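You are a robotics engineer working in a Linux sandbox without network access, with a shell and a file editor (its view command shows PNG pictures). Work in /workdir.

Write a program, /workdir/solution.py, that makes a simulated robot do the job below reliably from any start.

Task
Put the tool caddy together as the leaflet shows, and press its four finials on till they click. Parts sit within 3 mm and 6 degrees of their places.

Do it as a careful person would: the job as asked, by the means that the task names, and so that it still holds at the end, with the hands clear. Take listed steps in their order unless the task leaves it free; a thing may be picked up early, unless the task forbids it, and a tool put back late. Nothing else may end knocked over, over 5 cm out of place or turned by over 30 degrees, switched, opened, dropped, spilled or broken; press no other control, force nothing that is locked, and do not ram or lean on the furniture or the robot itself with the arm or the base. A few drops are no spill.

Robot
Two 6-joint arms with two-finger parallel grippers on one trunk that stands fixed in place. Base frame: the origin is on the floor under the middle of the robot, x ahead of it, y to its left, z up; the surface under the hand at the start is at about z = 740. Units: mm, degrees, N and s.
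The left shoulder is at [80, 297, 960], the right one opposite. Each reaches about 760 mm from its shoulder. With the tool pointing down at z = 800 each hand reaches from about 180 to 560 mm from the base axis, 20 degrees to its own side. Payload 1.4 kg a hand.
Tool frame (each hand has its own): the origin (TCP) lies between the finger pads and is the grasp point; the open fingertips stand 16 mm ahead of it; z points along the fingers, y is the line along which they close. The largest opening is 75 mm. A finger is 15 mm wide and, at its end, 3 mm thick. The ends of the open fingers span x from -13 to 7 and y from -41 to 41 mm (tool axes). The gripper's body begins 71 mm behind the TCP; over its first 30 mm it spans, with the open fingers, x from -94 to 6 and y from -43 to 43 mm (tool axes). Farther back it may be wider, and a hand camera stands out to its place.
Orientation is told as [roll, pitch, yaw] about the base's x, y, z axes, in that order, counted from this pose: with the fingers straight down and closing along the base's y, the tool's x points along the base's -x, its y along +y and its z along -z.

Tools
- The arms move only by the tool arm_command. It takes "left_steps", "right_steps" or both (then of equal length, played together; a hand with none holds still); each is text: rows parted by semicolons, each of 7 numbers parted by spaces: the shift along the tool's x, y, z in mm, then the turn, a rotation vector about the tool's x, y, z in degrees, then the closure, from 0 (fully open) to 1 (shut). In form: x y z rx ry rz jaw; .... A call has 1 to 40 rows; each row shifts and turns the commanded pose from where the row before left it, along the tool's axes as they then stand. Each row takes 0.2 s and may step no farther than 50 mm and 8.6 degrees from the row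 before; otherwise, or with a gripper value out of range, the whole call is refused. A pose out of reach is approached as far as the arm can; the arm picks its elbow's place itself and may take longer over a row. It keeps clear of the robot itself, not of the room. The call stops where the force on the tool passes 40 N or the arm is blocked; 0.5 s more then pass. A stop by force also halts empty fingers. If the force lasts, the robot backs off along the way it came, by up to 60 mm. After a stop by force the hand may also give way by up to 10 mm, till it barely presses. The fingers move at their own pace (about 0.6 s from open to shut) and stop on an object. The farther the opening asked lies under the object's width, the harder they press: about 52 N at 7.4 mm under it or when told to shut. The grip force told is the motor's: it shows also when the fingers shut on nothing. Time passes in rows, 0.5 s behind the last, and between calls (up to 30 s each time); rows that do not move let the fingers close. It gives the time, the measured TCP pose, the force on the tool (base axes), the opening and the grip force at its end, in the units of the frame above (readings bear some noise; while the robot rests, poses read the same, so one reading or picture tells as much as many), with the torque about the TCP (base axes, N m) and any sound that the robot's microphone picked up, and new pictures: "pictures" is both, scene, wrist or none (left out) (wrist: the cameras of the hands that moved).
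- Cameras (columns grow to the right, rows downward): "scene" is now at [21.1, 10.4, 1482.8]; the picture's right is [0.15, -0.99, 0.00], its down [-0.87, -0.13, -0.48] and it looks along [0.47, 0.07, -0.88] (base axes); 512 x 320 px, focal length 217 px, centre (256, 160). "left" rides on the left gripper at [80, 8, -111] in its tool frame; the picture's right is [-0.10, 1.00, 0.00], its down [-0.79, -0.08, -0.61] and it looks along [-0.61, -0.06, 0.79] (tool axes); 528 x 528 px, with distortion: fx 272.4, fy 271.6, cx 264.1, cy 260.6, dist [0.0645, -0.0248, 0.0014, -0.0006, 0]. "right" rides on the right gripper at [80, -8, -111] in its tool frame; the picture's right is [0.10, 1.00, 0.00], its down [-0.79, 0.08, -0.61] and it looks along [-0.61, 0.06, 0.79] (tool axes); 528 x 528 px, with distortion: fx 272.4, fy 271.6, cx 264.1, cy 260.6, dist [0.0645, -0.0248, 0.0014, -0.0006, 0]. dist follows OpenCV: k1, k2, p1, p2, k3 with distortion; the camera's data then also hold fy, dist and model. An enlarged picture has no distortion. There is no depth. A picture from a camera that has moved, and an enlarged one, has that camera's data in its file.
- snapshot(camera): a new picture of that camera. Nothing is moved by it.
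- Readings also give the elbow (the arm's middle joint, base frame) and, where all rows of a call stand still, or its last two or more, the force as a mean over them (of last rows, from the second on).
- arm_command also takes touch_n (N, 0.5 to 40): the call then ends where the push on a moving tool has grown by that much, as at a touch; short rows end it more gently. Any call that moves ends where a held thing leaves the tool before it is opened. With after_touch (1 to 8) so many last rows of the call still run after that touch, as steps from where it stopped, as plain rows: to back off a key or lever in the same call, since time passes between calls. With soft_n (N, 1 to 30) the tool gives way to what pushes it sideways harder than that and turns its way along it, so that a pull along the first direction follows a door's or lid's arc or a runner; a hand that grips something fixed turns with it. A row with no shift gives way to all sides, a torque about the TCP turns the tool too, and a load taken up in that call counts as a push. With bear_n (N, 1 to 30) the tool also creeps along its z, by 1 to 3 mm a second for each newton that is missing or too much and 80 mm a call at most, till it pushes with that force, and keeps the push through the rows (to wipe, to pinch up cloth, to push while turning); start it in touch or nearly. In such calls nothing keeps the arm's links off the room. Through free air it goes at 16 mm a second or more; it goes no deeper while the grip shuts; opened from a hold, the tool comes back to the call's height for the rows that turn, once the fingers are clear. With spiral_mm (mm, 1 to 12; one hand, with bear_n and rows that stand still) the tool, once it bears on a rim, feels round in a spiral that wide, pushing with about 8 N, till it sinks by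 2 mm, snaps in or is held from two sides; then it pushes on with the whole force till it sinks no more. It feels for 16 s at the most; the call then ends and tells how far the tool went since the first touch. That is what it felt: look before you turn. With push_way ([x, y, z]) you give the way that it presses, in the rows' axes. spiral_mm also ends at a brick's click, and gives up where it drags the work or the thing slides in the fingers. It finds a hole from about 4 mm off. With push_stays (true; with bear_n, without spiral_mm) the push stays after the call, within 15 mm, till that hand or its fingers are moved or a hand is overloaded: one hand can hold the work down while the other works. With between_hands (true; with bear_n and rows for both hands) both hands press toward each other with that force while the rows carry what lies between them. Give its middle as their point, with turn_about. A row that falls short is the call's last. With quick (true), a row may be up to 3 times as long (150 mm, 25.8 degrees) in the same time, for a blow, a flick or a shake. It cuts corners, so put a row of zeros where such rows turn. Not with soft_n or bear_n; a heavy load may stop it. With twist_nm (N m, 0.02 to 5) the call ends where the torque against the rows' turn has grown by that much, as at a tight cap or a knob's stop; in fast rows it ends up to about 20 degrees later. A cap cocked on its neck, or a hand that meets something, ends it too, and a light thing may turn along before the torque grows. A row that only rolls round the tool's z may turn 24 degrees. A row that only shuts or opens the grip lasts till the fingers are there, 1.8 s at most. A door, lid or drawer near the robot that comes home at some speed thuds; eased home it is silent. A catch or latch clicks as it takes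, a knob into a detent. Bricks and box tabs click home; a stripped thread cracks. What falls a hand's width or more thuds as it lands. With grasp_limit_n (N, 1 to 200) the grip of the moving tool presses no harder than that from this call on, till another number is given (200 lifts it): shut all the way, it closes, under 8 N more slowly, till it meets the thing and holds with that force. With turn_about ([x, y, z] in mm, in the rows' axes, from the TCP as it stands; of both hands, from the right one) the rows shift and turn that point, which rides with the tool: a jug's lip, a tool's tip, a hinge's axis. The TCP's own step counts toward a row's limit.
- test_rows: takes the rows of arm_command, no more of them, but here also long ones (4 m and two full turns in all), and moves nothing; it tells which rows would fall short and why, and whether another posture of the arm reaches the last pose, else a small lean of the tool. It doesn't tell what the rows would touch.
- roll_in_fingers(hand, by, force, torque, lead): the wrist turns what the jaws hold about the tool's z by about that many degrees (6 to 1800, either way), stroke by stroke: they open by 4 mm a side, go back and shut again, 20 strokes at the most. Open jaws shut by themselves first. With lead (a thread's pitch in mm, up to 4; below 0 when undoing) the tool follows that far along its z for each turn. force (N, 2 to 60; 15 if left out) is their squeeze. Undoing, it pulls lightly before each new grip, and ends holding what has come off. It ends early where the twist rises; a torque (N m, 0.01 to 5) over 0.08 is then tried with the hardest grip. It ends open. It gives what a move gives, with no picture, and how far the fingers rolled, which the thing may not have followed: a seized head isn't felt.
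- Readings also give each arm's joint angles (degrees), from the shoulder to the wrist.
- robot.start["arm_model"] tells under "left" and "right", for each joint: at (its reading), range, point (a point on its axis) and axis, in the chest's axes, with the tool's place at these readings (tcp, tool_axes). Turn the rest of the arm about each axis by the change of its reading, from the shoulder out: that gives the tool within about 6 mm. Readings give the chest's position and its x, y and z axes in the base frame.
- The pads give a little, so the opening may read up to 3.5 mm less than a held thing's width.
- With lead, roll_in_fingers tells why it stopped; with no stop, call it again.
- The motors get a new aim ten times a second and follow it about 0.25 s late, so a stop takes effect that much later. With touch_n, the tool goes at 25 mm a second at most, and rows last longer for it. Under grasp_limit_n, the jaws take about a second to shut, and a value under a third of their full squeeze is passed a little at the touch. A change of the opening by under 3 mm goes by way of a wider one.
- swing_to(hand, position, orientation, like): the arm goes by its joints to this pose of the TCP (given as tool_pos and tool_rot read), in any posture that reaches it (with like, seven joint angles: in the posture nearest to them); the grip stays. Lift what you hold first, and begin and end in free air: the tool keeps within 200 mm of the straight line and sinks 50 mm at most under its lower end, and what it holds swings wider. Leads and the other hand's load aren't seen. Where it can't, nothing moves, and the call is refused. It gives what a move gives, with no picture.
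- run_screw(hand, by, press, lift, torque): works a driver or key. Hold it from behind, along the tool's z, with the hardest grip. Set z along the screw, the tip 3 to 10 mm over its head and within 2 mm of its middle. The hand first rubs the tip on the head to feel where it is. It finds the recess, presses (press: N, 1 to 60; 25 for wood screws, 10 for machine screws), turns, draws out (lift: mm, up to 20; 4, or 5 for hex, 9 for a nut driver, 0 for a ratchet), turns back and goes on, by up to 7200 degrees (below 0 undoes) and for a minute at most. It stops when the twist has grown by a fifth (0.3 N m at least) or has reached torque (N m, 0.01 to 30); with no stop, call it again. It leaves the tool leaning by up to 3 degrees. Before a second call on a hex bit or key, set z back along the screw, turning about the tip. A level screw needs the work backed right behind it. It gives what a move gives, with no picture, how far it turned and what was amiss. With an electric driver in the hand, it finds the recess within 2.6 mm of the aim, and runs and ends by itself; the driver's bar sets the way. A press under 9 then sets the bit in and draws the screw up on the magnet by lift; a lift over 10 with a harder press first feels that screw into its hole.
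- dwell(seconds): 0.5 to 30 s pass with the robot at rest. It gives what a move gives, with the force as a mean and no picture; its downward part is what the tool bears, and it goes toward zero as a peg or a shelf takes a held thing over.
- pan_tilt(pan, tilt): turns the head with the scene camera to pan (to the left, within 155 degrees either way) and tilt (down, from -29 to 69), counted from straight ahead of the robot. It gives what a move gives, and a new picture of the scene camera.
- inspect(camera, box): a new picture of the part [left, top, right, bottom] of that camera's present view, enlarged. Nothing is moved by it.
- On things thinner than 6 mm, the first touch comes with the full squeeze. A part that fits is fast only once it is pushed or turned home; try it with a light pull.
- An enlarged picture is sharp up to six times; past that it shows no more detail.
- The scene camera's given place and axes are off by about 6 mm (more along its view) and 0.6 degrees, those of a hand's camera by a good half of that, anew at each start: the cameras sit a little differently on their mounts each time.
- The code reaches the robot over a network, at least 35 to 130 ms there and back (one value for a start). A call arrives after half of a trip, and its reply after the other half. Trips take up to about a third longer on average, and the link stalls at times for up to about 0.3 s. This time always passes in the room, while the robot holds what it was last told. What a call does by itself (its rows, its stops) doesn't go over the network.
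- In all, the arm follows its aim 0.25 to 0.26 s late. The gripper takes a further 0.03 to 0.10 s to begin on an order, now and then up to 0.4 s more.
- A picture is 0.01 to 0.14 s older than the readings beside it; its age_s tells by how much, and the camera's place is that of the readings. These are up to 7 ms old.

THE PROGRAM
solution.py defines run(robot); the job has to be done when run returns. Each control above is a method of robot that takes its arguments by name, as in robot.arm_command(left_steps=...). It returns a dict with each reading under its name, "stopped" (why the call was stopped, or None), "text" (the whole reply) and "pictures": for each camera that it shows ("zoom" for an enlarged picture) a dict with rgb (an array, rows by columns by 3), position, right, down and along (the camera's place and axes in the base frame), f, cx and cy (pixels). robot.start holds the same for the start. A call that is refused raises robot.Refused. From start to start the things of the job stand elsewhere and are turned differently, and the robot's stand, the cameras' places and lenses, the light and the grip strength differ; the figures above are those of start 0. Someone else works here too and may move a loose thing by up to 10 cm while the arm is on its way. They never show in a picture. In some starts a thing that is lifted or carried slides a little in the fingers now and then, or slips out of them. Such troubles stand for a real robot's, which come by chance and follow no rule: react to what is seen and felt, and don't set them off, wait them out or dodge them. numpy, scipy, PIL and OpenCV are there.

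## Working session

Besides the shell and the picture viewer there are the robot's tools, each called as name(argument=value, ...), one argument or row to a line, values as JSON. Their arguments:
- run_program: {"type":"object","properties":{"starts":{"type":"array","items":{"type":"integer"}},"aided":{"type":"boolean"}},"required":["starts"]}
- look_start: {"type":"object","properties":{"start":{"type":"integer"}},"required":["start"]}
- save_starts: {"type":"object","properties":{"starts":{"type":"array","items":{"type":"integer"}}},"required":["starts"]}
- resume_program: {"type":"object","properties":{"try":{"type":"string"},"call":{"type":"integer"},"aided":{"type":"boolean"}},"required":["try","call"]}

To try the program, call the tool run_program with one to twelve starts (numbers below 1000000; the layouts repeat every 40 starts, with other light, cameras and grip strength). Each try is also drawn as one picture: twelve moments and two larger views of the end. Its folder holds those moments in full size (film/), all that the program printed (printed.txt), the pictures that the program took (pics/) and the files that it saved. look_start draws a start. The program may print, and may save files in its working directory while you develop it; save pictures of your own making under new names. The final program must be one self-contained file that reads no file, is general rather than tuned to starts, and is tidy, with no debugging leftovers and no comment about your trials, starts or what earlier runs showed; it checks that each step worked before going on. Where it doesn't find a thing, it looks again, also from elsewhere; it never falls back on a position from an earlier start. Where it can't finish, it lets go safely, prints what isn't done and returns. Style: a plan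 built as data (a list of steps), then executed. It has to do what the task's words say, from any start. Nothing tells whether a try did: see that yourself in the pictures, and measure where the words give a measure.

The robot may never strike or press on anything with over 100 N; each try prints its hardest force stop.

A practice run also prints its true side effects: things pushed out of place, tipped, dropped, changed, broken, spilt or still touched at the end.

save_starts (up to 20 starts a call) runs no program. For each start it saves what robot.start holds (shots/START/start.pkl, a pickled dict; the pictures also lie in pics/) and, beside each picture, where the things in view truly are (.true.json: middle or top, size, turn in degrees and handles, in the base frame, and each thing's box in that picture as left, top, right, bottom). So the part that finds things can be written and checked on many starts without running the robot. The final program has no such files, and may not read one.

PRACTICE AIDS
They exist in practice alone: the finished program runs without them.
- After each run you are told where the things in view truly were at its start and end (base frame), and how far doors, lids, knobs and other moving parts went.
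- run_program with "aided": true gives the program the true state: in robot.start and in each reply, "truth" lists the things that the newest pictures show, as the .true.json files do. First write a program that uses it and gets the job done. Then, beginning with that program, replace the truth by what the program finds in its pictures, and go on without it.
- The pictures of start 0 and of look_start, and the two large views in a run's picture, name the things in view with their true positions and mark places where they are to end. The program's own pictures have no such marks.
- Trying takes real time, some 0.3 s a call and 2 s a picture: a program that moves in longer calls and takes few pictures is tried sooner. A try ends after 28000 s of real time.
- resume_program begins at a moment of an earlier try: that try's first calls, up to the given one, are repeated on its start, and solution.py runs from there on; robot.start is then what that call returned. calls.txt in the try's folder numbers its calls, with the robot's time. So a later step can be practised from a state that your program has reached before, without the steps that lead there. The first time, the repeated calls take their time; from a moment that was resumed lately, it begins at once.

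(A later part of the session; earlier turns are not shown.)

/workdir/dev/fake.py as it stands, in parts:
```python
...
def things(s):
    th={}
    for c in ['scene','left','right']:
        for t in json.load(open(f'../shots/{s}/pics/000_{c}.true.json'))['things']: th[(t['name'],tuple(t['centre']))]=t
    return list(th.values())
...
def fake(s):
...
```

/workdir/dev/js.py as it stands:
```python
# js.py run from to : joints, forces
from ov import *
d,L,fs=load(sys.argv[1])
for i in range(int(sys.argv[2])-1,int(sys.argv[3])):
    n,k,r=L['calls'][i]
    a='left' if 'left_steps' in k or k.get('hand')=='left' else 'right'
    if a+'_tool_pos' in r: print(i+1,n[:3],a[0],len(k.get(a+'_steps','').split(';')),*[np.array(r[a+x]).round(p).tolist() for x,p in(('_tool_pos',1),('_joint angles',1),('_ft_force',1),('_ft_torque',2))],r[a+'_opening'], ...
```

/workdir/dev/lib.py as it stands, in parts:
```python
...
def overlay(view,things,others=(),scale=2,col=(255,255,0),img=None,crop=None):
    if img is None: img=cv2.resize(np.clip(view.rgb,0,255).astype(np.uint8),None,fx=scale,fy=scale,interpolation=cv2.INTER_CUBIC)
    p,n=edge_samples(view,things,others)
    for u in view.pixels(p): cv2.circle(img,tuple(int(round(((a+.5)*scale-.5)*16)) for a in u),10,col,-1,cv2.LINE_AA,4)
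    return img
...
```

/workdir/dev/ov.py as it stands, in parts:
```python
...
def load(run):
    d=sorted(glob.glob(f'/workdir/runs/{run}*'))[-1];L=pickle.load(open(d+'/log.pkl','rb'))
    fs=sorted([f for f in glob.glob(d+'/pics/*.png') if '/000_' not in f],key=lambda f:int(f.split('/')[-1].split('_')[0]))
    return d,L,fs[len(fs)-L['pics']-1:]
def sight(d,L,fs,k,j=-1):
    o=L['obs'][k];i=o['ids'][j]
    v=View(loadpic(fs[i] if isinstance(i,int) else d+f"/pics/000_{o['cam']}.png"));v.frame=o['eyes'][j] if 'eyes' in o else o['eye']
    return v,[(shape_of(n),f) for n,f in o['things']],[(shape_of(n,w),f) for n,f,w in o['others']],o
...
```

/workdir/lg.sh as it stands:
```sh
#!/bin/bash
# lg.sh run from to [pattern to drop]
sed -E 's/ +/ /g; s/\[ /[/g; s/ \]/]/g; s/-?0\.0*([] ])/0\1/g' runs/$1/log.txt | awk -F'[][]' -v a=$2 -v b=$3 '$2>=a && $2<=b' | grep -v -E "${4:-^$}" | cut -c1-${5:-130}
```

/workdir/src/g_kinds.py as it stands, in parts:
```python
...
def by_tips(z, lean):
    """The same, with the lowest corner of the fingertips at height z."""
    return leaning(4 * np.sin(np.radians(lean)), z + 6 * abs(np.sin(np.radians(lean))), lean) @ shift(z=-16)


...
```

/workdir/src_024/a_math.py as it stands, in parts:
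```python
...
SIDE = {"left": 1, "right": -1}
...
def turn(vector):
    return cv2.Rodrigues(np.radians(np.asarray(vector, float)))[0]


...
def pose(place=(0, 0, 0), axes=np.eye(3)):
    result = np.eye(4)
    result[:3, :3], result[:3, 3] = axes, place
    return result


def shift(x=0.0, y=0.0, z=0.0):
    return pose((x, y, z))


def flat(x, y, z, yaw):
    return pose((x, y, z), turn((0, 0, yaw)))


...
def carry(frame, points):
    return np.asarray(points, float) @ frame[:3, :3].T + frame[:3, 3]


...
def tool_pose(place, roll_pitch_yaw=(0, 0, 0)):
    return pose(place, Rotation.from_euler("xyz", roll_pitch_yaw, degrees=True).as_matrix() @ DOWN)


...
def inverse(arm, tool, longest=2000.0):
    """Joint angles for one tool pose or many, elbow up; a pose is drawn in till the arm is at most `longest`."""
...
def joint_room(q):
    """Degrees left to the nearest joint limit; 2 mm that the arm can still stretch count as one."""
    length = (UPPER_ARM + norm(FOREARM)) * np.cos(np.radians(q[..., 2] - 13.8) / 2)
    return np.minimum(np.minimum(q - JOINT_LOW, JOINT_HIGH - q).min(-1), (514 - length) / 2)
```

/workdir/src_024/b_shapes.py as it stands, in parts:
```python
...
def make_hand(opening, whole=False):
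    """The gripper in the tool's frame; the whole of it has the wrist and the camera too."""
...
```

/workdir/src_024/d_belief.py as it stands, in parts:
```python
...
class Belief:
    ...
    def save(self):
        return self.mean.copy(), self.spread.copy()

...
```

```bash
cd /workdir/dev && python - <<'E'
from ov import *
for run in ('025_start98','024_start58'):
    d,L,fs=load(run)
    for i,(n,k,r) in enumerate(L['calls']):
        s=[v for key,v in r.items() if 'out of reach' in key and 'body' in v]
        if s:
            a='left' if 'left_steps' in k else 'right';T=tool_pose(r[a+'_tool_pos'],r[a+'_tool_rot'])
            print(run,i+1,a,T[:3,3],'x',T[:3,0],'z',T[:3,2],r[a+'_opening'],r[a+'_joint angles'])
E
cat e12.py | head -40; grep -l test_rows *.py
```

```text
025_start98 41 right [200.1  41.5 789.8] x [ 0.72 -0.2  -0.67] z [-0.65  0.17 -0.74] 45.5 [56.1, 42.8, 0.0, 94.7, 59.2, 50.7, -114.7]
025_start98 622 right [204.1  31.1 806.7] x [ 0.66 -0.36 -0.66] z [-0.58  0.32 -0.75] 46.0 [54.3, 33.0, 0.0, 106.5, 46.2, 49.0, -99.4]
025_start98 624 right [203.2  31.6 805.9] x [ 0.66 -0.36 -0.66] z [-0.57  0.33 -0.75] 46.0 [54.4, 32.9, 0.0, 106.9, 45.6, 48.9, -99.0]
025_start98 642 right [202.1  33.5 810.4] x [ 0.66 -0.35 -0.67] z [-0.58  0.33 -0.75] 45.8 [54.6, 32.5, 0.0, 106.4, 46.4, 48.6, -99.4]
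025_start98 644 right [200.4  34.6 810.4] x [ 0.66 -0.35 -0.66] z [-0.58  0.33 -0.75] 45.8 [54.9, 32.4, 0.0, 106.4, 46.2, 48.6, -98.8]
025_start98 647 right [200.3  34.4 810.2] x [ 0.66 -0.35 -0.66] z [-0.58  0.33 -0.75] 46.4 [54.9, 32.5, 0.0, 106.5, 46.1, 48.6, -98.8]
025_start98 663 right [202.7  31.  808.4] x [ 0.66 -0.36 -0.66] z [-0.58  0.31 -0.75] 45.8 [54.4, 33.1, 0.0, 105.9, 47.4, 48.9, -99.5]
024_start58 36 right [196.9 -46.1 828.1] x [ 0.63 -0.5  -0.59] z [-0.61  0.15 -0.78] 45.6 [50.0, 27.7, 0.0, 109.9, 62.1, 55.7, -102.8]
024_start58 38 right [196.3 -45.8 828.3] x [ 0.64 -0.49 -0.6 ] z [-0.61  0.15 -0.78] 45.6 [50.0, 27.7, 0.0, 109.9, 62.1, 55.6, -103.4]
import re
def run(robot):
    b = Bench(robot); arm = b.arms[0]
    b.arms[1].follow(b.arms[1].route(np.array([0, -20, 90, 60, 90, 0.])))
    arm.follow(arm.route(arm.near(tool_pose((300, 200, 960)))))
    arm.take_aim()
    def test(*Ts):
        cur = forward('left', arm.aim); rows = []
        for nxt in Ts:
            s = inv(cur) @ nxt; cur = nxt; rows.append([*s[:3, 3], *turn_of(s), 0.4])
        t = robot.test_rows(left_steps=';'.join(' '.join(f'{v:.3f}' for v in r) for r in rows))['text']
        m = re.search(r'\(row (\d): (.*?); short by ([\d.]+)', t)
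        return (m.group(1), m.group(2)[-12:], float(m.group(3))) if m else t[:40]
    print(robot.start['chest position'])
    for x in (140, 155, 165, 175):
        print('down', x, test(tool_pose((x, 40, 950)), tool_pose((x, 40, 757))))
    for z in (735, 740, 745, 750, 757, 780, 820):
        print('in', z, test(tool_pose((320, 40, 860)), tool_pose((320, 40, z)), tool_pose((100, 40, z))))
    for z in (770, 780, 790, 800, 820, 840):
        print('side', z, test(tool_pose((320, 40, 860), (0, 0, -90)), tool_pose((320, 40, z), (0, 0, -90)), tool_pose((100, 40, z), (0, 0, -90))))
    arm.follow(arm.route(np.array([0, -20, 90, 60, 90, 0.])))
    robot.pan_tilt(pan=0, tilt=62)
e12.py
e8.py
```

```bash
cd /workdir/dev && python - <<'E'
from ov import *
d,L,fs=load('025_start98')
ims=[]
for k in (11,12,17):
    v,th,oth,o=sight(d,L,fs,k);ims.append(overlay(v,th,oth,1))
f=sorted(glob.glob(d+'/film/*'));print(f)
save(ims,3)
E
```

```text
['/workdir/runs/025_start98/film/00_0s.png', '/workdir/runs/025_start98/film/01_44s.png', '/workdir/runs/025_start98/film/02_99s.png', '/workdir/runs/025_start98/film/03_147s.png', '/workdir/runs/025_start98/film/04_214s.png', '/workdir/runs/025_start98/film/05_318s.png', '/workdir/runs/025_start98/film/06_499s.png', '/workdir/runs/025_start98/film/07_688s.png', '/workdir/runs/025_start98/film/08_848s.png', '/workdir/runs/025_start98/film/09_992s.png', '/workdir/runs/025_start98/film/10_1226s.png', '/workdir/runs/025_start98/film/11_1417s.png']
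```

View /workdir/pics/m.png

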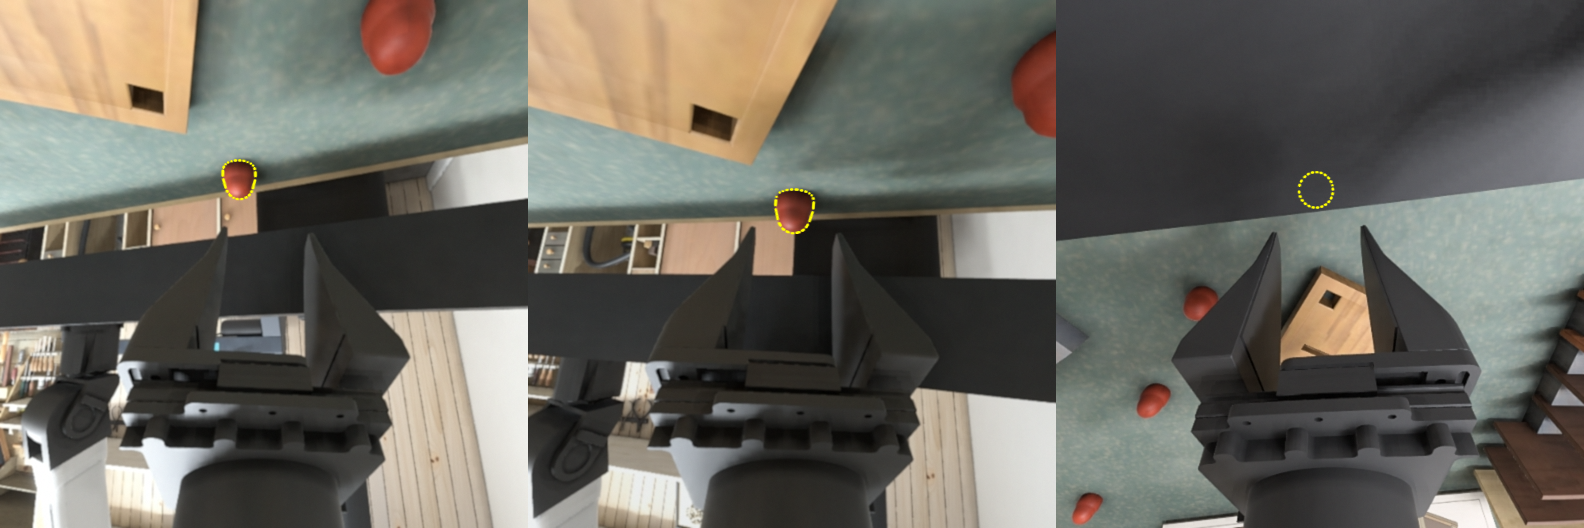

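```bash
cd /workdir/dev && python - <<'E'
from fake import *
print(sorted((round(t['centre'][0]),round(t['centre'][1]),s) for s in range(20) for t in things(s) if t['name']=='turned finial')[:14])
b=fake(18)
hand=make_hand(46,True)
W=hand.wire
def plate(T,W=W):
    x,y,z=carry(T,W).T;dx=np.maximum(x-167,0);dz=np.maximum(np.abs(z-830)-34,0)
    d=np.where((dx>0)|(dz>0),np.hypot(dx,dz),np.maximum(x-167,np.abs(z-830)-34));k=d.argmin();return d[k],W[k]
d,L,fs=__import__('ov').load('025_start98')
for i in (41,622,624,642,663):
    r=L['calls'][i-1][2];print(plate(tool_pose(r['right_tool_pos'],r['right_tool_rot'])))
for lean in (-42,-38,-34,-30,-20,-10,0,20,30,40,44,48):
  for a in b.arms:
    best=[]
    for yaw in range(0,360,5):
        T=flat(170,50,740,yaw)@by_tips(2,lean)
        p=min(plate(T@shift(z=-h))[0] for h in (0,20,40));q=inverse(a.name,T);jr=min(joint_room(inverse(a.name,T@shift(z=-h))) for h in (0,40))
        low=carry(T,W)[:,2].min()-740
        best.append((round(min(p,2*jr),1),yaw,round(p,1),round(float(jr),1),round(low,1),carry(T,(80,8,-111)).round()))
    print(lean,a.name,*max(best,key=lambda e:e[0]))
E
cat /workdir/runs/020_start18/log.txt | sed -n 10,50p | cut -c1-120
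```

```text
[(203, -126, 18), (230, 200, 6), (231, 177, 9), (237, 29, 10), (244, -151, 17), (245, 214, 0), (247, -231, 19), (248, -264, 17), (249, -79, 0), (251, -160, 0), (268, -371, 14), (274, -453, 4), (281, -284, 10), (285, -211, 9)]
(np.float64(3.2436646152887953), array([-66.,  51., -44.]))
(np.float64(1.0735618416799468), array([-49.5,  41. , -28.5]))
(np.float64(0.06035735481847837), array([-49.5,  41. , -28.5]))
(np.float64(-0.03766894997761483), array([-49.5,  41. , -28.5]))
(np.float64(0.2174148878907829), array([-49.5,  41. , -28.5]))
-42 left 28.3 0 28.3 19.5 1.7 [193.  58. 894.]
-42 right 26.2 355 26.2 14.3 1.7 [193.  56. 894.]
-38 left 25.4 0 25.4 23.6 1.7 [183.  58. 895.]
-38 right 25.4 0 25.4 13.4 1.7 [183.  58. 895.]
-34 left 20.1 0 20.1 27.6 1.7 [172.  58. 895.]
-34 right 20.1 0 20.1 17.9 1.7 [172.  58. 895.]
-30 left 15.5 0 15.5 31.4 1.8 [162.  58. 895.]
-30 right 15.5 0 15.5 22.1 1.8 [162.  58. 895.]
-20 left 6.0 0 6.0 40.2 1.8 [137.  58. 891.]
-20 right 6.0 0 6.0 31.2 1.8 [137.  58. 891.]
-10 left -0.2 350 -0.2 45.5 1.9 [115.  68. 882.]
-10 right -0.2 350 -0.2 42.4 1.9 [115.  68. 882.]
0 left -4.0 0 -4.0 45.9 2.0 [ 90.  58. 869.]
0 right -4.0 0 -4.0 44.9 2.0 [ 90.  58. 869.]
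20 left -32.6 170 -32.6 -12.9 2.2 [284.  22. 836.]
20 right -32.6 145 -32.6 41.2 2.2 [261. -24. 836.]
30 left -26.2 180 -26.2 -11.9 2.2 [301.  42. 815.]
30 right -26.2 180 -26.2 -2.8 2.2 [301.  42. 815.]
40 left -24.3 190 -20.2 -12.2 2.3 [310.  66. 792.]
40 right -16.4 175 -16.4 -6.1 2.3 [309.  30. 792.]
44 left -22.5 200 -22.5 -7.1 2.3 [307.  91. 782.]
44 right -14.3 170 -14.3 -4.6 2.3 [309.  17. 782.]
48 left -20.9 205 -20.9 -6.8 2.4 [305. 104. 772.]
48 right -12.7 165 -12.7 -3.2 2.4 [308.   5. 772.]
[10] post rack [ 312.31 -271.29  760.  ] -61.21
[10] finial [ 520.   -262.01  740.  ] 0.0
[10] finial [ 357.27 -126.09  740.  ] 0.0
[10] JOB post 12.7 right [ 354.21 -347.53  760.  ] [-1.  0. 60.] lean 15.0 [-83.  53.   0.]
[13] obs7 r post rack s=0.85 [-1.9 -6.7  1.5] [-1.2  1.2  2.1] 0.9s
[13] obs8 r post s=0.86 [0. 0. 0.] [ 0.  0. -0.] 0.2s
[16] obs9 r post rack s=0.85 [ 0.1 -0.3  0.1] [-0. -0. -0.] 0.4s
[16] obs10 r post s=0.86 [0. 0. 0.] [ 0. -0. -0.] 0.2s
[16] pre-grasp [-1.56  0.53  0.76]
[17] down [ 0.39 -0.24 -0.97] [-0.09 -0.18  0.13]
[19] opening 21.4
[23] obs11 r base s=0.86 [ 2.9 -0.6  3. ] [-0.1 -0.6  0.2] 0.6s
[24] obs12 l base s=0.84 [-12.4 -10.5  11.5] [0.  1.9 0.7] 0.5s
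[25] obs13 l base s=0.69 [-0.7  0.9 -0.7] [-0.  0.  0.] 0.3s
[25] obs14 r+l post s=0.77 [-0.8  0.2  0.6] [0.  0.3 0.1] 0.5s
[25] obs15 r+l post s=0.77 [-0.9  0.2  0.6] [0.  0.3 0.1] 0.6s
[25] feet 2 [-1.81  0.52 60.13] held [-0.47  0.18  0.59 -0.05  0.28 -0.01]
[27] settled (0, 0) [ 0.91  0.03 21.81]
[29] obs16 r base s=0.79 [-0.4  0.2 -0.2] [ 0.1  0.1 -0.1] 0.5s
[30] obs17 l base s=0.65 [-0.   0.2 -0. ] [0.  0.  0.1] 0.3s
[30] obs18 r+l post s=0.79 [ 0.1 -0.2 -0.1] [-0.1  0.1 -0.2] 0.5s
[30] obs19 r+l post s=0.79 [ 0.1 -0.2 -0.1] [-0.2  0.1 -0.3] 1.4s
[30] feet 2 [ 0.67  1.47 21.8 ] held [-0.45  0.12  0.64 -0.17  0.28 -0.2 ]
[32] settled [-0.08  0.78 20.77]
[33] lower 4.0 [ 0.03 -0.45  4.62]
[34] lower -7.0 [-0.39 -2.09  0.44]
[35] push 10 [-0.17  2.91  1.41  1.28 -0.19  0.01] [-0.8, -0.4, 9.1] [-0.01, 0.02, 0.02] ['t:70.0']
[35] pushed [-1.27 -1.79  0.03] 21.4
[36] eased [-0.05 -2.28  1.26]
[42] obs20 r base s=0.87 [-1.8 -0.4  1. ] [-0.  -0.1 -0.3] 0.4s
[43] obs21 l base s=0.64 [ 0.2 -0.1  0.2] [-0.   0.  -0.1] 0.3s
[43] obs22 r+l post s=0.78 [-0.2 -0.1  0.4] [-0.1 -0.  -0.4] 0.3s
[43] slack [-0.23 -0.17  0.41 -0.06 -0.01 -0.44]
[43] JOB post 10.92 right [ 330.36 -296.41  760.  ] [ 0.  1. 60.] lean 30.0 [-83. -53.   0.]
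[45] obs23 r post rack s=0.79 [0.6 0.3 0.2] [ 0.2  0.1 -0.5] 0.3s
[45] obs24 r post s=0.81 [0.  0.1 0.1] [ 0.1 -0.1 -0. ] 0.2s
[48] obs25 r post rack s=0.82 [-1.1 -0.1 -0.5] [-0.1  0.1  0.3] 0.3s
[48] obs26 r post s=0.82 [-0.  0.  0.] [-0.  0. -0.] 0.2s
[48] pre-grasp [-1.77  0.35  0.07]
[49] down [ 0.3  -0.38  1.09] [0.3  0.01 0.02]
[51] opening 21.2
```

```bash
cd /workdir/dev && python - <<'E'
from ov import *
d,L,fs=load('025_start57')
for i in range(552,562):
    n,k,r=L['calls'][i]
    if 'left_tool_pos' in r: print(i+1,n,list(k)[0],r['left_tool_pos'],r['left_joint angles'],r['right_tool_pos'],r['right_joint angles'])
E
cd ..; ./lg.sh 025_start57 544 566 'File|\^|^ |push |haul' 120; ./lg.sh 025_start82 425 470 'File|\^|^ |haul| base ' 150
```

```text
553 arm_command left_steps [248.9, -136.9, 758.6] [66.7, 59.9, 0.0, 64.6, 47.8, 84.8, -21.1] [348.1, -300.0, 1168.4] [0.2, -21.6, 0.0, 89.7, 60.4, 90.3, -0.1]
554 arm_command left_steps [250.6, -133.0, 777.6] [66.4, 57.6, 0.0, 64.6, 50.3, 84.9, -21.3] [348.2, -299.9, 1168.7] [0.2, -21.6, 0.0, 89.7, 60.4, 90.4, -0.1]
555 arm_command left_steps [252.8, -134.4, 792.9] [66.3, 56.7, 0.0, 62.6, 53.1, 85.2, -21.3] [348.2, -299.9, 1168.9] [0.2, -21.7, 0.0, 89.7, 60.4, 90.4, -0.1]
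556 arm_command right_steps [253.2, -133.9, 793.8] [66.3, 56.7, 0.0, 62.5, 53.2, 85.2, -21.3] [252.8, -243.2, 1022.2] [-4.6, -24.1, 0.0, 116.6, 74.9, 52.1, -59.7]
557 swing_to hand [253.4, -133.9, 793.9] [66.2, 56.7, 0.0, 62.5, 53.2, 85.2, -21.3] [252.5, -242.8, 1022.4] [-4.6, -24.1, 0.0, 116.6, 75.1, 51.9, -60.2]
558 arm_command left_steps [253.0, -133.9, 793.3] [66.3, 56.8, 0.0, 62.5, 53.2, 85.1, -21.3] [252.4, -242.8, 1022.3] [-4.6, -24.1, 0.0, 116.6, 75.1, 51.9, -60.2]
559 arm_command left_steps [255.0, -133.0, 812.2] [66.1, 55.5, 0.0, 60.4, 56.7, 85.4, -21.4] [252.4, -242.8, 1022.3] [-4.6, -24.1, 0.0, 116.6, 75.1, 51.9, -60.2]
560 arm_command left_steps [254.5, -122.3, 901.4] [65.7, 54.8, 0.0, 41.6, 78.9, 85.5, -21.5] [253.8, -242.3, 1023.1] [-4.7, -24.2, 0.0, 116.6, 74.7, 51.6, -60.1]
561 swing_to hand [253.2, -120.9, 902.5] [65.7, 54.9, 0.0, 41.2, 79.6, 85.4, -21.4] [253.9, -242.3, 1023.1] [-4.7, -24.2, 0.0, 116.6, 74.7, 51.6, -60.1]
562 swing_to hand [252.8, -121.0, 902.5] [65.8, 54.9, 0.0, 41.2, 79.7, 85.4, -21.4] [253.8, -242.3, 1023.1] [-4.7, -24.2, 0.0, 116.6, 74.7, 51.6, -60.1]
[544] JOB finial 12.1 left [247.58 -138.23 740] [-2.08 0 18.8] lean 10 [-83. -53. 70]
[547] obs349 l finial s=0.76 [-1.4 -9.1 -0.1] [0 0 0] 0.3s
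[550] obs350 l finial s=0.81 [-1.7 -0.9 0.1] [0 0 -0.1] 0.3s
[550] pre-grasp 0 [1.74 1.56 0.35]
[551] down [3.26 2.47 0.92] [0.02 0.15 -0.31]
[553] opening 23.5
[556] SHORT 25.89 ['row 14 (row 14: the arm would meet the other arm; short by 7.0 mm and 2.0 degrees)']
[557] TROUBLE the right arm fell short by 26 mm 
[560] SHORT 17.44 ['row 11 (row 11: the arm would meet the other arm; short by 12.0 mm and 0 degrees)']
[425] lower 35.0 [0.4 -0.61 36.92 0.4 -0.98 37.07] 1.3
[426] lower 23.0 [0.24 0.64 26.23 0.24 0.34 26.2] 2.4
[427] lower 11.0 [0.26 0.9 14.39 0.26 0.8 14.34] 2.4
[428] lower -7.0 [0.72 -0.1 -0.88 0.72 0.07 -0.62] 4.2
[429] push 10 [-0.22 2.62 1.63 0.13 -0.38 -0.05] [2.5, -0.6, 8.9] [-0.18, 0.0, -0.02] ['t:868.9']
[429] pushed [2.49 -1.34 -2.07 2.49 -1.68 -1.8] 5.0
[430] eased [2.89 -1.01 0.4 2.89 -1.44 0.65]
[437] obs245 l+r short panel s=0.78 [0.8 0.1 -0.2] [-0.1 -0.1 0.2] 0.3s
[437] slack [0.85 0.05 -0.18 -0.15 -0.1 0.19]
[437] JOB handle board 7.75 left [585.53 352.8 746.] [-8. 0 70] lean 24.0 [0 0 0]
[439] obs246 l panel rack s=0.78 [-2.5 -0.7 0.7] [-0.1 0.2 0.5] 0.5s
[439] obs247 l handle board s=0.69 [0.1 0.3 0] [0.2 0 0.1] 0.3s
[442] obs248 l panel rack s=0.78 [1.3 4.8 2.6] [0.2 0.1 -0.3] 0.9s
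[442] obs249 l handle board s=0.73 [0 -0.1 0] [-0.1 0 0] 0.4s
[442] pre-grasp 0 [-0.77 4.95 1.64]
[445] obs250 l panel rack s=0.75 [-0.2 3.2 3.6] [0.1 0.1 0.1] 0.8s
[445] obs251 l handle board s=0.62 [-0.1 0 0] [-0.1 0 -0.1] 0.3s
[445] pre-grasp 0 [-9.54 -13.94 -8.42]
[447] STOPPED stopped in row 2 (left hand): the force on the tool passed its limit at 40 N (the readings are from after the stop); the commanded pose 
[447] TROUBLE the left arm was stopped (stopped in row 2 (left hand): the force on the tool passed its limit at 40 N (the readings are from after the 
[449] STOPPED stopped in row 10 (left hand): the force on the tool passed its limit at 40 N (the readings are from after the stop); the commanded pose
[459] obs253 h panel rack s=0.65 [0.8 0.9 0] [0 0 -0.4] 0.7s
[460] obs254 h post rack s=0.80 [-1.5 -0.1 -0.1] [0 0 -1.3] 0.4s
[460] panel rack [443.13 389. 760] -104.4
[460] post rack [472.92 -101.09 760] -113.33
[460] finial [687.73 -235.38 740] 0.0
[460] finial [664.09 -147.21 740] 0.0
[460] finial [536.5 -321.44 740] 0.0
[460] finial [379.6 -48.89 740] 45.14
[460] JOB handle board 11.24 left [565.63 357.72 746.01] [-8. 0 70] lean 12.0 [0 0 0]
[463] obs255 l panel rack s=0.43 [0 0 0] [0 0 0] 0.7s
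[463] obs256 l panel rack s=0.43 [0 0 0] [0 0 0] 0.9s
[463] obs257 l panel rack s=0.83 [-2.3 0.6 0.7] [0 0.2 0.1] 0.4s
[463] obs258 l handle board s=0.23 [0 0 0] [0 0 0] 0.3s
[463] obs259 l handle board s=0.70 [-0.3 0.5 -1.1] [5.9 -0.3 -0.1] 0.7s
[466] obs260 l panel rack s=0.69 [2. 0.6 -0.3] [0.2 -0.1 -0.4] 0.9s
[466] obs261 l handle board s=0.62 [0.1 0.4 0.3] [0.1 0.3 -0.2] 0.4s
[466] pre-grasp 0 [-1.34 1.42 5.43]
[469] obs262 l panel rack s=0.71 [0 0.7 -0.3] [0.1 0 0] 0.6s
[469] obs263 l handle board s=0.64 [0.1 0.1 0.2] [0 0.2 -0.1] 0.4s
[469] pre-grasp 0 [0.13 1.58 3.43]
[470] down [-0.97 -1.09 0.31] [0.3 0 -0.13]
```

```bash
cd /workdir/dev && python js.py 025_start82 438 452; python - <<'E'
from ov import *
d,L,fs=load('025_start82')
ims=[]
for k in (247,249,251):
    v,th,oth,o=sight(d,L,fs,k);ims.append(overlay(v,th,oth,1))
save(ims,3)
E
```

```text
438 arm l 39 [560.4, 345.0, 939.6] [-2.4, 50.3, 0.0, 41.4, 77.7, 112.2, 72.9] [-0.1, 0.0, 0.7] [-0.08, -0.01, -0.06] 26.2 
440 arm l 6 [583.8, 350.9, 903.1] [-2.9, 60.2, 0.0, 31.2, 78.4, 112.2, 72.9] [-10.8, -0.2, -1.7] [-0.08, -0.04, -0.03] 26.2 
441 arm l 8 [584.6, 348.0, 899.6] [-2.5, 60.5, 0.0, 31.5, 78.1, 112.5, 73.4] [5.7, 0.7, 0.1] [-0.08, 0.09, -0.06] 26.2 
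443 arm l 3 [608.1, 348.0, 908.0] [-2.5, 62.8, 0.0, 25.7, 76.3, 112.1, 73.0] [-11.1, -0.1, -3.1] [0.09, -0.55, 0.04] 26.2 
444 arm l 8 [605.4, 346.9, 915.7] [-2.3, 62.0, 0.0, 25.5, 77.3, 112.6, 73.2] [5.6, 1.5, 0.1] [-0.07, -0.23, -0.06] 26.2 
446 arm l 4 [611.9, 349.7, 864.3] [-2.6, 68.1, 0.0, 24.9, 74.4, 112.3, 73.4] [-19.0, -0.7, -4.8] [0.12, -0.79, 0.01] 26.0 
447 arm l 9 [600.5, 348.1, 838.1] [-2.5, 70.3, 0.0, 26.1, 75.1, 112.3, 73.3] [2.8, -1.0, -0.3] [0.05, 0.18, 0.03] 26.0 
448 arm l 3 [602.4, 348.0, 841.3] [-2.5, 69.3, 0.0, 27.4, 74.0, 112.3, 73.3] [10.9, 0.2, 1.6] [0.02, 0.12, 0.0] 25.8 
449 arm l 10 [598.0, 347.2, 832.5] [-2.4, 70.8, 0.0, 26.5, 75.3, 112.5, 73.8] [9.0, 0.1, 0.5] [0.0, 0.08, -0.01] 25.8 
450 arm l 11 [588.7, 345.7, 958.4] [-2.2, 55.3, 0.0, 28.7, 80.0, 112.8, 74.0] [9.1, 0.1, 0.7] [-0.03, -0.39, -0.01] 25.8 
451 swi l 1 [593.0, 346.6, 964.8] [-2.3, 54.9, 0.0, 28.3, 79.1, 112.7, 74.0] [3.8, 0.4, 0.6] [-0.05, -0.05, 0.02] 25.8 
452 arm l 21 [346.7, 300.0, 1164.5] [0.0, -21.9, 0.0, 90.5, 60.5, 89.8, -0.3] [2.2, 0.3, 4.6] [-0.02, 0.09, 0.06] 75.0 
```

View /workdir/pics/m.png

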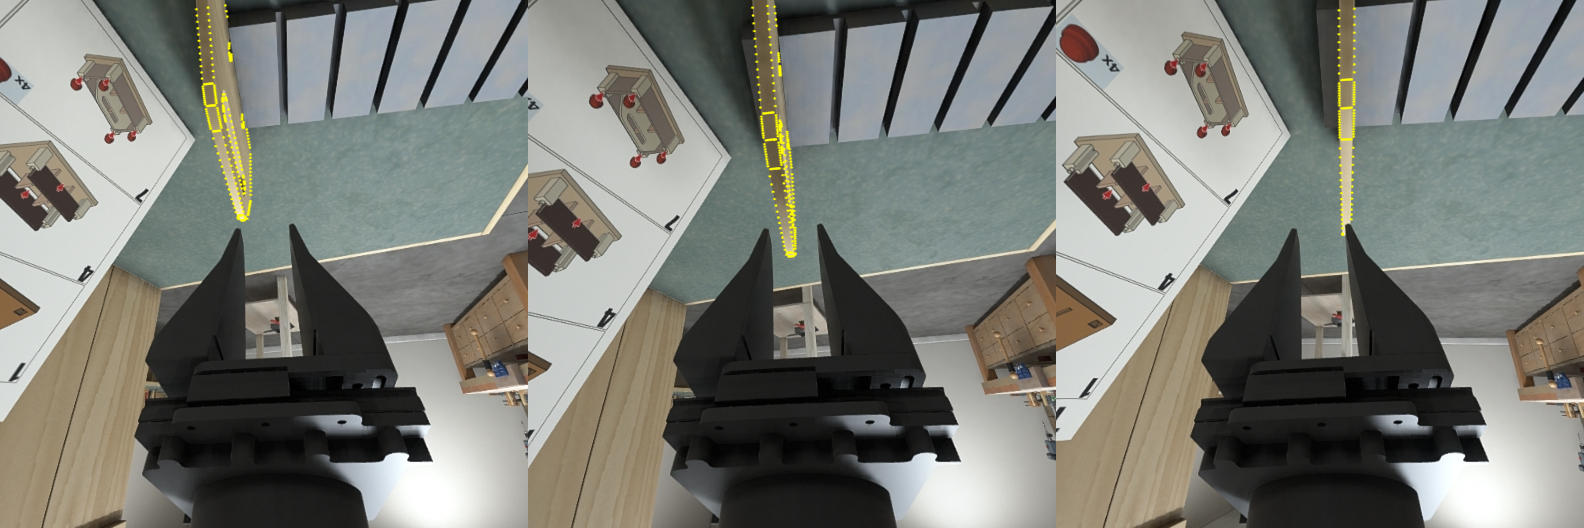

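```bash
cd /workdir/dev && python - <<'E'
from ov import *
d,L,fs=load('025_start82')
T=None
for i in range(425,448):
    n,k,r=L['calls'][i]
    if n=='swing_to' and k['hand']=='left': T=tool_pose(k['position'],k['orientation'])
    if 'left_steps' in k and T is not None:
        print(i+1,r['t'],'read',r['left_tool_pos'],r['left_joint angles'],[v for v in r['text'].split('\n') if 'reach' in v or 'longer' in v])
        for row in k['left_steps'].split(';'):
            v=np.array(row.split(),float);T=T@pose(v[:3],turn(v[3:6]))
            if i>438: print('    ',T[:3,3],inverse('left',T))
E
```

```text
438 888.3 read [560.4, 345.0, 939.6] [-2.4, 50.3, 0.0, 41.4, 77.7, 112.2, 72.9] []
440 891.0 read [583.8, 350.9, 903.1] [-2.9, 60.2, 0.0, 31.2, 78.4, 112.2, 72.9] []
     [564.84 352.18 926.54] [ -2.91  53.22  38.95  78.23 113.12  73.49]
     [569.74 353.47 919.6 ] [ -3.02  55.44  36.39  78.71 113.13  73.49]
     [574.32 354.76 912.43] [ -3.13  57.67  33.84  79.2  113.15  73.49]
     [578.54 356.04 905.05] [ -3.24  59.89  31.28  79.69 113.16  73.49]
     [582.41 357.33 897.47] [ -3.35  62.11  28.73  80.18 113.18  73.49]
     [582.41 357.33 897.47] [ -3.35  62.11  28.73  80.18 113.18  73.49]
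441 893.2 read [584.6, 348.0, 899.6] [-2.5, 60.5, 0.0, 31.5, 78.1, 112.5, 73.4] []
     [581.36 357.4  895.24] [ -3.37  62.6   28.23  80.67 113.18  73.49]
     [587.9  349.17 919.39] [ -2.41  58.7   30.65  78.37 113.27  73.57]
     [588.34 348.62 917.88] [ -2.32  58.37  31.66  77.6  113.35  73.66]
     [588.66 348.19 916.65] [ -2.25  58.11  32.46  76.98 113.42  73.73]
     [588.88 347.86 915.73] [ -2.2   57.92  33.07  76.52 113.48  73.78]
     [589.02 347.64 915.12] [ -2.17  57.79  33.47  76.21 113.51  73.82]
     [589.09 347.53 914.81] [ -2.15  57.72  33.67  76.06 113.53  73.83]
     [589.09 347.53 914.81] [ -2.15  57.72  33.67  76.06 113.53  73.83]
443 895.9 read [608.1, 348.0, 908.0] [-2.5, 62.8, 0.0, 25.7, 76.3, 112.1, 73.0] []
     [583.62 341.89 893.2 ] [ -2.15  63.31  27.18  80.88 111.59  72.39]
     [584.4  341.65 896.67] [ -2.15  65.1   22.82  83.41 111.49  72.18]
     [584.4  341.65 896.67] [ -2.15  65.1   22.82  83.41 111.49  72.18]
444 898.1 read [605.4, 346.9, 915.7] [-2.3, 62.0, 0.0, 25.5, 77.3, 112.6, 73.2] []
     [582.99 346.72 895.13] [ -2.15  65.6   22.32  83.91 113.22  72.22]
     [591.92 346.23 923.48] [ -2.06  60.66  25.99  80.48 113.3   73.51]
     [592.41 345.68 921.99] [ -1.98  60.21  27.25  79.58 113.39  73.6 ]
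     [592.75 345.24 920.78] [ -1.91  59.85  28.26  78.87 113.46  73.67]
     [592.98 344.91 919.86] [ -1.86  59.58  29.02  78.33 113.51  73.72]
     [593.12 344.68 919.25] [ -1.82  59.39  29.52  77.97 113.55  73.75]
     [593.19 344.57 918.94] [ -1.8   59.3   29.78  77.79 113.57  73.77]
     [593.19 344.57 918.94] [ -1.8   59.3   29.78  77.79 113.57  73.77]
446 900.7 read [611.9, 349.7, 864.3] [-2.6, 68.1, 0.0, 24.9, 74.4, 112.3, 73.4] []
     [597.63 345.25 901.12] [ -1.89  66.28  19.99  82.2  113.46  73.69]
     [585.87 348.25 889.09] [ -2.81  69.27  16.2   86.66 111.74  73.69]
     [576.57 348.07 862.53] [ -2.87  72.26  16.2   87.8  111.67  73.68]
     [576.57 348.07 862.53] [ -2.87  72.26  16.2   87.8  111.67  73.68]
447 901.6 read [600.5, 348.1, 838.1] [-2.5, 70.3, 0.0, 26.1, 75.1, 112.3, 73.3] []
     [575.43 340.43 858.28] [ -2.    72.76  16.2   87.8  111.66  72.41]
     [581.85 342.69 886.95] [ -1.96  69.52  16.2   87.55 112.53  73.09]
     [586.6  344.89 916.07] [ -1.91  66.27  16.2   87.3  113.4   73.77]
     [592.04 344.5  923.19] [ -1.83  64.97  17.39  85.52 113.49  73.86]
     [592.49 344.07 922.02] [ -1.76  63.94  19.78  84.09 113.56  73.93]
     [592.68 343.73 921.1 ] [ -1.71  63.16  21.57  83.02 113.61  73.98]
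     [592.75 343.51 920.45] [ -1.67  62.64  22.77  82.31 113.65  74.01]
     [592.76 343.39 920.12] [ -1.65  62.38  23.36  81.96 113.66  74.03]
     [592.76 343.39 920.12] [ -1.65  62.38  23.36  81.96 113.66  74.03]
448 902.9 read [602.4, 348.0, 841.3] [-2.5, 69.3, 0.0, 27.4, 74.0, 112.3, 73.3] []
     [592.1  343.43 920.48] [ -1.65  62.41  23.2   82.21 113.7   73.99]
     [591.44 343.46 920.83] [ -1.64  62.45  23.03  82.47 113.75  73.96]
     [590.79 343.49 921.19] [ -1.63  62.48  22.86  82.73 113.79  73.92]
```

```bash
cd /workdir/dev && cat > aims.py <<'E'
from ov import *
def aims(run):
    d,L,fs=load(run);T={};out=[]
    for i,(n,k,r) in enumerate(L['calls']):
        for a in SIDE:
            if n=='swing_to' and k['hand']==a: T[a]=tool_pose(k['position'],k['orientation'])
            if a+'_steps' in k and a in T and a+'_tool_pos' in r:
                rows=k[a+'_steps'].split(';')
                for row in rows:
                    v=np.array(row.split(),float);T[a]=T[a]@pose(v[:3],turn(v[3:6]))
                if r.get('stopped') or 'out of reach' in r['text']: del T[a];continue
                R=tool_pose(r[a+'_tool_pos'],r[a+'_tool_rot'])
                out.append((i+1,a,inverse(a,T[a]),inverse(a,R),(R-T[a])[:3,3],r[a+'_ft_force'],r[a+'_opening']))
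    return out
if __name__=='__main__':
    A=[]
    for d in sorted(glob.glob('/workdir/runs/02[45]*')):
        run=d.split('/')[-1]
        for i,a,qa,q,e,f,o in aims(run):
            if o>7 and not 20<o<25: A.append(np.r_[q,qa-q,qa[2]])
            if o>7 and not 20<o<25 and (abs(qa-q)[3]>3.2 or abs(qa-q)[2]>4): print(run[4:],i,a[0],q.round(0),(qa-q).round(1),e.round(0))
    A=np.array(A)
    for lo,hi in ((0,25),(25,30),(30,35),(35,40),(40,50),(50,70),(70,170)):
        m=(A[:,2]>=lo)&(A[:,2]<hi);print(lo,hi,m.sum(),np.percentile(A[m,7:10],(2,50,98),axis=0).T.round(1).tolist() if m.any() else '')
E
python aims.py | tail -50
```

```text
start48 675 l [ -2.  61.  29.  77. 111.  77.] [-0.1  0.5  0.2  5.  -0.6 -0.8] [23.  1.  9.]
start59 667 l [-19.  45.  64.  73.  66. -87.] [ 0.5 -2.  -1.5  3.5 -1.6  0.8] [  4.  10. -23.]
start59 668 l [-19.  45.  62.  75.  65. -88.] [-0.4 -2.5 -1.5  3.4 -1.6  0.1] [  5.   3. -26.]
start59 675 l [ -0. -20.  90.  64.  91.  -2.] [ 0.5 -1.3  0.2 -3.7 -0.8  2.7] [ -8.   7. -14.]
start82 443 l [ -3.  63.  26.  76. 112.  73.] [ 0.4  2.5 -3.4  7.5 -0.6 -0.7] [24.  6. 11.]
start82 444 l [ -2.  62.  25.  77. 113.  73.] [ 0.5 -2.9  4.5  0.3  1.   0.6] [12.  2. -3.]
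start82 446 l [ -3.  68.  24.  75. 112.  73.] [-0.2  3.9 -8.3 13.2 -0.7  0.3] [35.  2.  2.]
0 25 6 [[-2.9, -1.0, 3.6], [-7.5, 0.3, 1.7], [-1.1, 0.6, 12.0]]
25 30 6 [[-2.7, 0.1, 3.5], [-3.8, -1.0, 4.1], [-0.1, 2.7, 7.2]]
30 35 6 [[-3.0, 0.7, 1.9], [-2.4, -0.7, 2.3], [-2.1, -0.1, 3.0]]
35 40 25 [[-2.4, 1.4, 2.4], [-2.9, -0.5, 2.1], [-1.7, -0.4, 1.4]]
40 50 81 [[-2.3, 1.1, 2.1], [-2.4, -0.8, 1.9], [-1.5, 0.5, 1.9]]
50 70 581 [[-2.5, -0.1, 1.9], [-2.0, -0.4, 1.3], [-1.3, 0.1, 1.5]]
70 170 2850 [[-2.1, -0.0, 1.7], [-1.5, -0.0, 1.2], [-1.5, -0.1, 1.2]]
```

```bash
cd /workdir/dev && python - <<'E'
from lib import *
Q=[]
for f in glob.glob('/workdir/runs/0[12]*/log.pkl'):
    try: L=pickle.load(open(f,'rb'))
    except Exception: continue
    for name,k,r in L['calls']:
        for a in SIDE:
            if a+'_joint angles' in r and a+'_steps' in k:
                Q.append(np.r_[np.array(r[a+'_joint angles'])[[0,1,3,4,5,6]],SIDE[a],int(f.split('start')[1].split('/')[0])])
Q=np.array(Q)
for lo in range(20,135,8):
    m=(Q[:,4]>=lo)&(Q[:,4]<lo+8)
    if m.any(): print(lo,m.sum(),Q[m][Q[m][:,3].argmax()])
m=(Q[:,4]>104)&(Q[:,3]>72);print(np.unique(Q[m].round(0)[:,[2,3,4,5,6,7]]//(4,2,4,10,1,1)*(4,2,4,10,1,1),axis=0))
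E
ls ../runs/025_start82/film ../runs/024_start48/film; python js.py 024_start48 672 680
```

```text
20 4 [ 29.   44.7 113.2  24.5  25.3  82.6  -1.    0. ]
28 113 [ 30.8  39.3 114.6  26.6  33.5  83.8  -1.    0. ]
36 217 [ -42.    -0.9  112.    85.6   41.4 -115.1   -1.     6. ]
44 313 [  53.7   34.8   74.7   86.7   51.5 -117.5   -1.    98. ]
52 134 [  47.    18.9   95.3   87.1   55.5 -109.9   -1.    58. ]
60 646 [  2.6  50.3  41.6  85.2  65.9 -78.2   1.   43. ]
68 1347 [-2.1 24.4 49.8 87.  72.4 -6.2 -1.  18. ]
76 3003 [ 65.1  50.2  43.5  87.5  77.2 -93.2  -1.   19. ]
84 4897 [ 1.4 61.2 24.6 88.  88.2 99.4  1.  43. ]
92 2828 [-10.4  50.   50.2  87.   93.3  56.    1.   51. ]
100 1381 [ -1.2  57.8  35.8  86.9 102.9  88.4   1.   89. ]
108 324 [  6.6  50.   41.7  85.4 113.8  85.2   1.   53. ]
116 74 [ 40.6  19.1  91.8  72.4 117.8  86.1   1.   51. ]
124 15 [ 22.   26.1  92.8  72.1 128.8 105.9  -1.   19. ]
[[ 24.  74. 112.  70.   1.  82.]
 [ 24.  76. 112.  70.   1.  82.]
 [ 28.  76. 108.  70.   1.  48.]
 [ 28.  78. 112.  70.   1.  82.]
 [ 28.  80. 112.  70.   1.  82.]
 [ 32.  78. 108.  70.   1.  48.]
 [ 32.  78. 112.  70.   1.  48.]
 [ 32.  78. 112.  70.   1.  82.]
 [ 36.  74. 112.  70.   1.  54.]
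 [ 36.  76. 108.  70.   1.  48.]
 [ 36.  76. 112.  70.   1.  48.]
 [ 36.  76. 112.  70.   1.  54.]
 [ 36.  78. 112.  70.   1.  54.]
 [ 36.  82. 112.  80.   1.  53.]
 [ 36.  84. 112.  80.   1.  53.]
 [ 40.  72. 112.  60.   1.  56.]
 [ 40.  74. 112.  60.   1.  56.]
 [ 40.  76. 108.  50.   1.   3.]
 [ 40.  78. 108.  70.   1.  48.]
 [ 40.  78. 112.  60.   1.  56.]
 [ 40.  78. 112.  70.   1.  54.]
 [ 40.  78. 112.  70.   1.  82.]
 [ 40.  78. 116.  60.   1.  51.]
 [ 40.  80. 116.  60.   1.  51.]
 [ 40.  82. 112.  80.   1.  41.]
 [ 40.  82. 116.  60.   1.  51.]
 [ 40.  84. 112.  80.   1.  41.]
 [ 40.  84. 112.  80.   1.  53.]
 [ 44.  76. 108.  60.   1.   0.]
 [ 44.  76. 108.  60.   1.  40.]
 [ 44.  76. 112.  60.   1.  51.]
 [ 44.  76. 116.  60.   1.  51.]
 [ 44.  80. 108.  90.  -1.  54.]
 [ 48.  72. 112.  80.   1.  53.]
 [ 48.  78. 112.  60.   1.  55.]
 [ 52.  72. 108.  60.   1.  55.]
 [ 52.  72. 108.  90.  -1.  54.]
 [ 52.  74. 108.  90.  -1.  54.]
 [ 56.  74. 104.  60.   1.  51.]
 [ 56.  76. 108.  80.   1.  52.]
 [ 60.  74. 108.  80.   1.  52.]
 [ 92.  72. 116.  80.   1.  51.]
 [ 92.  72. 128. 100.  -1.  19.]]
../runs/024_start48/film:
00_0s.png
01_65s.png
02_111s.png
03_200s.png
04_311s.png
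05_488s.png
06_727s.png
07_903s.png
08_1113s.png
09_1451s.png
10_1799s.png
11_2181s.png

../runs/025_start82/film:
00_0s.png
01_61s.png
02_96s.png
03_157s.png
04_222s.png
05_355s.png
06_505s.png
07_740s.png
08_867s.png
09_1068s.png
10_1254s.png
11_1501s.png
672 arm l 3 [589.6, 336.3, 901.7] [-1.8, 59.9, 0.0, 32.0, 77.5, 111.1, 77.1] [-9.2, 0.0, -3.0] [0.09, -0.26, 0.06] 17.4 
673 arm l 8 [579.5, 332.9, 901.5] [-1.3, 58.1, 0.0, 35.4, 77.7, 111.6, 77.5] [11.5, 0.8, 2.4] [-0.08, 0.09, -0.07] 17.4 
675 arm l 3 [602.7, 335.4, 909.9] [-1.6, 60.5, 0.0, 29.6, 76.2, 111.3, 77.4] [-12.7, 1.0, -3.9] [0.05, -0.58, 0.08] 17.4 
676 arm l 8 [583.7, 332.9, 900.6] [-1.3, 59.6, 0.0, 32.8, 78.5, 111.6, 77.5] [11.1, 0.1, 1.6] [-0.08, 0.05, -0.1] 17.4 
678 arm l 15 [585.9, 332.8, 827.5] [-1.2, 58.5, 0.0, 51.7, 60.4, 111.7, 77.5] [-1.2, 1.0, 2.6] [-0.11, 0.04, 0.06] 17.4 
679 arm l 5 [584.7, 332.2, 819.0] [-1.2, 58.7, 0.0, 53.2, 58.8, 111.6, 77.4] [0.2, 0.6, 2.6] [0.02, 0.03, 0.05] 17.4 
680 arm l 3 [584.2, 332.7, 820.5] [-1.2, 58.5, 0.0, 53.2, 59.0, 111.7, 77.4] [-2.5, -0.5, -1.1] [-0.01, -0.02, 0.02] 17.4 
```

```bash
cd /workdir/dev && python - <<'E'
from ov import *
a=cv2.imread('/workdir/runs/025_start82/film/00_0s.png')[...,::-1];b=cv2.imread('/workdir/runs/025_start82/film/09_1068s.png')[...,::-1]
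c=cv2.imread('/workdir/runs/024_start48/film/00_0s.png')[...,::-1]
print(a.shape)
d,L,fs=load('025_start82')
e=[cv2.imread(fs[i])[...,::-1] for i in (2,)]
save([a,b,c]+e,2)
E
```

```text
(400, 640, 3)
```

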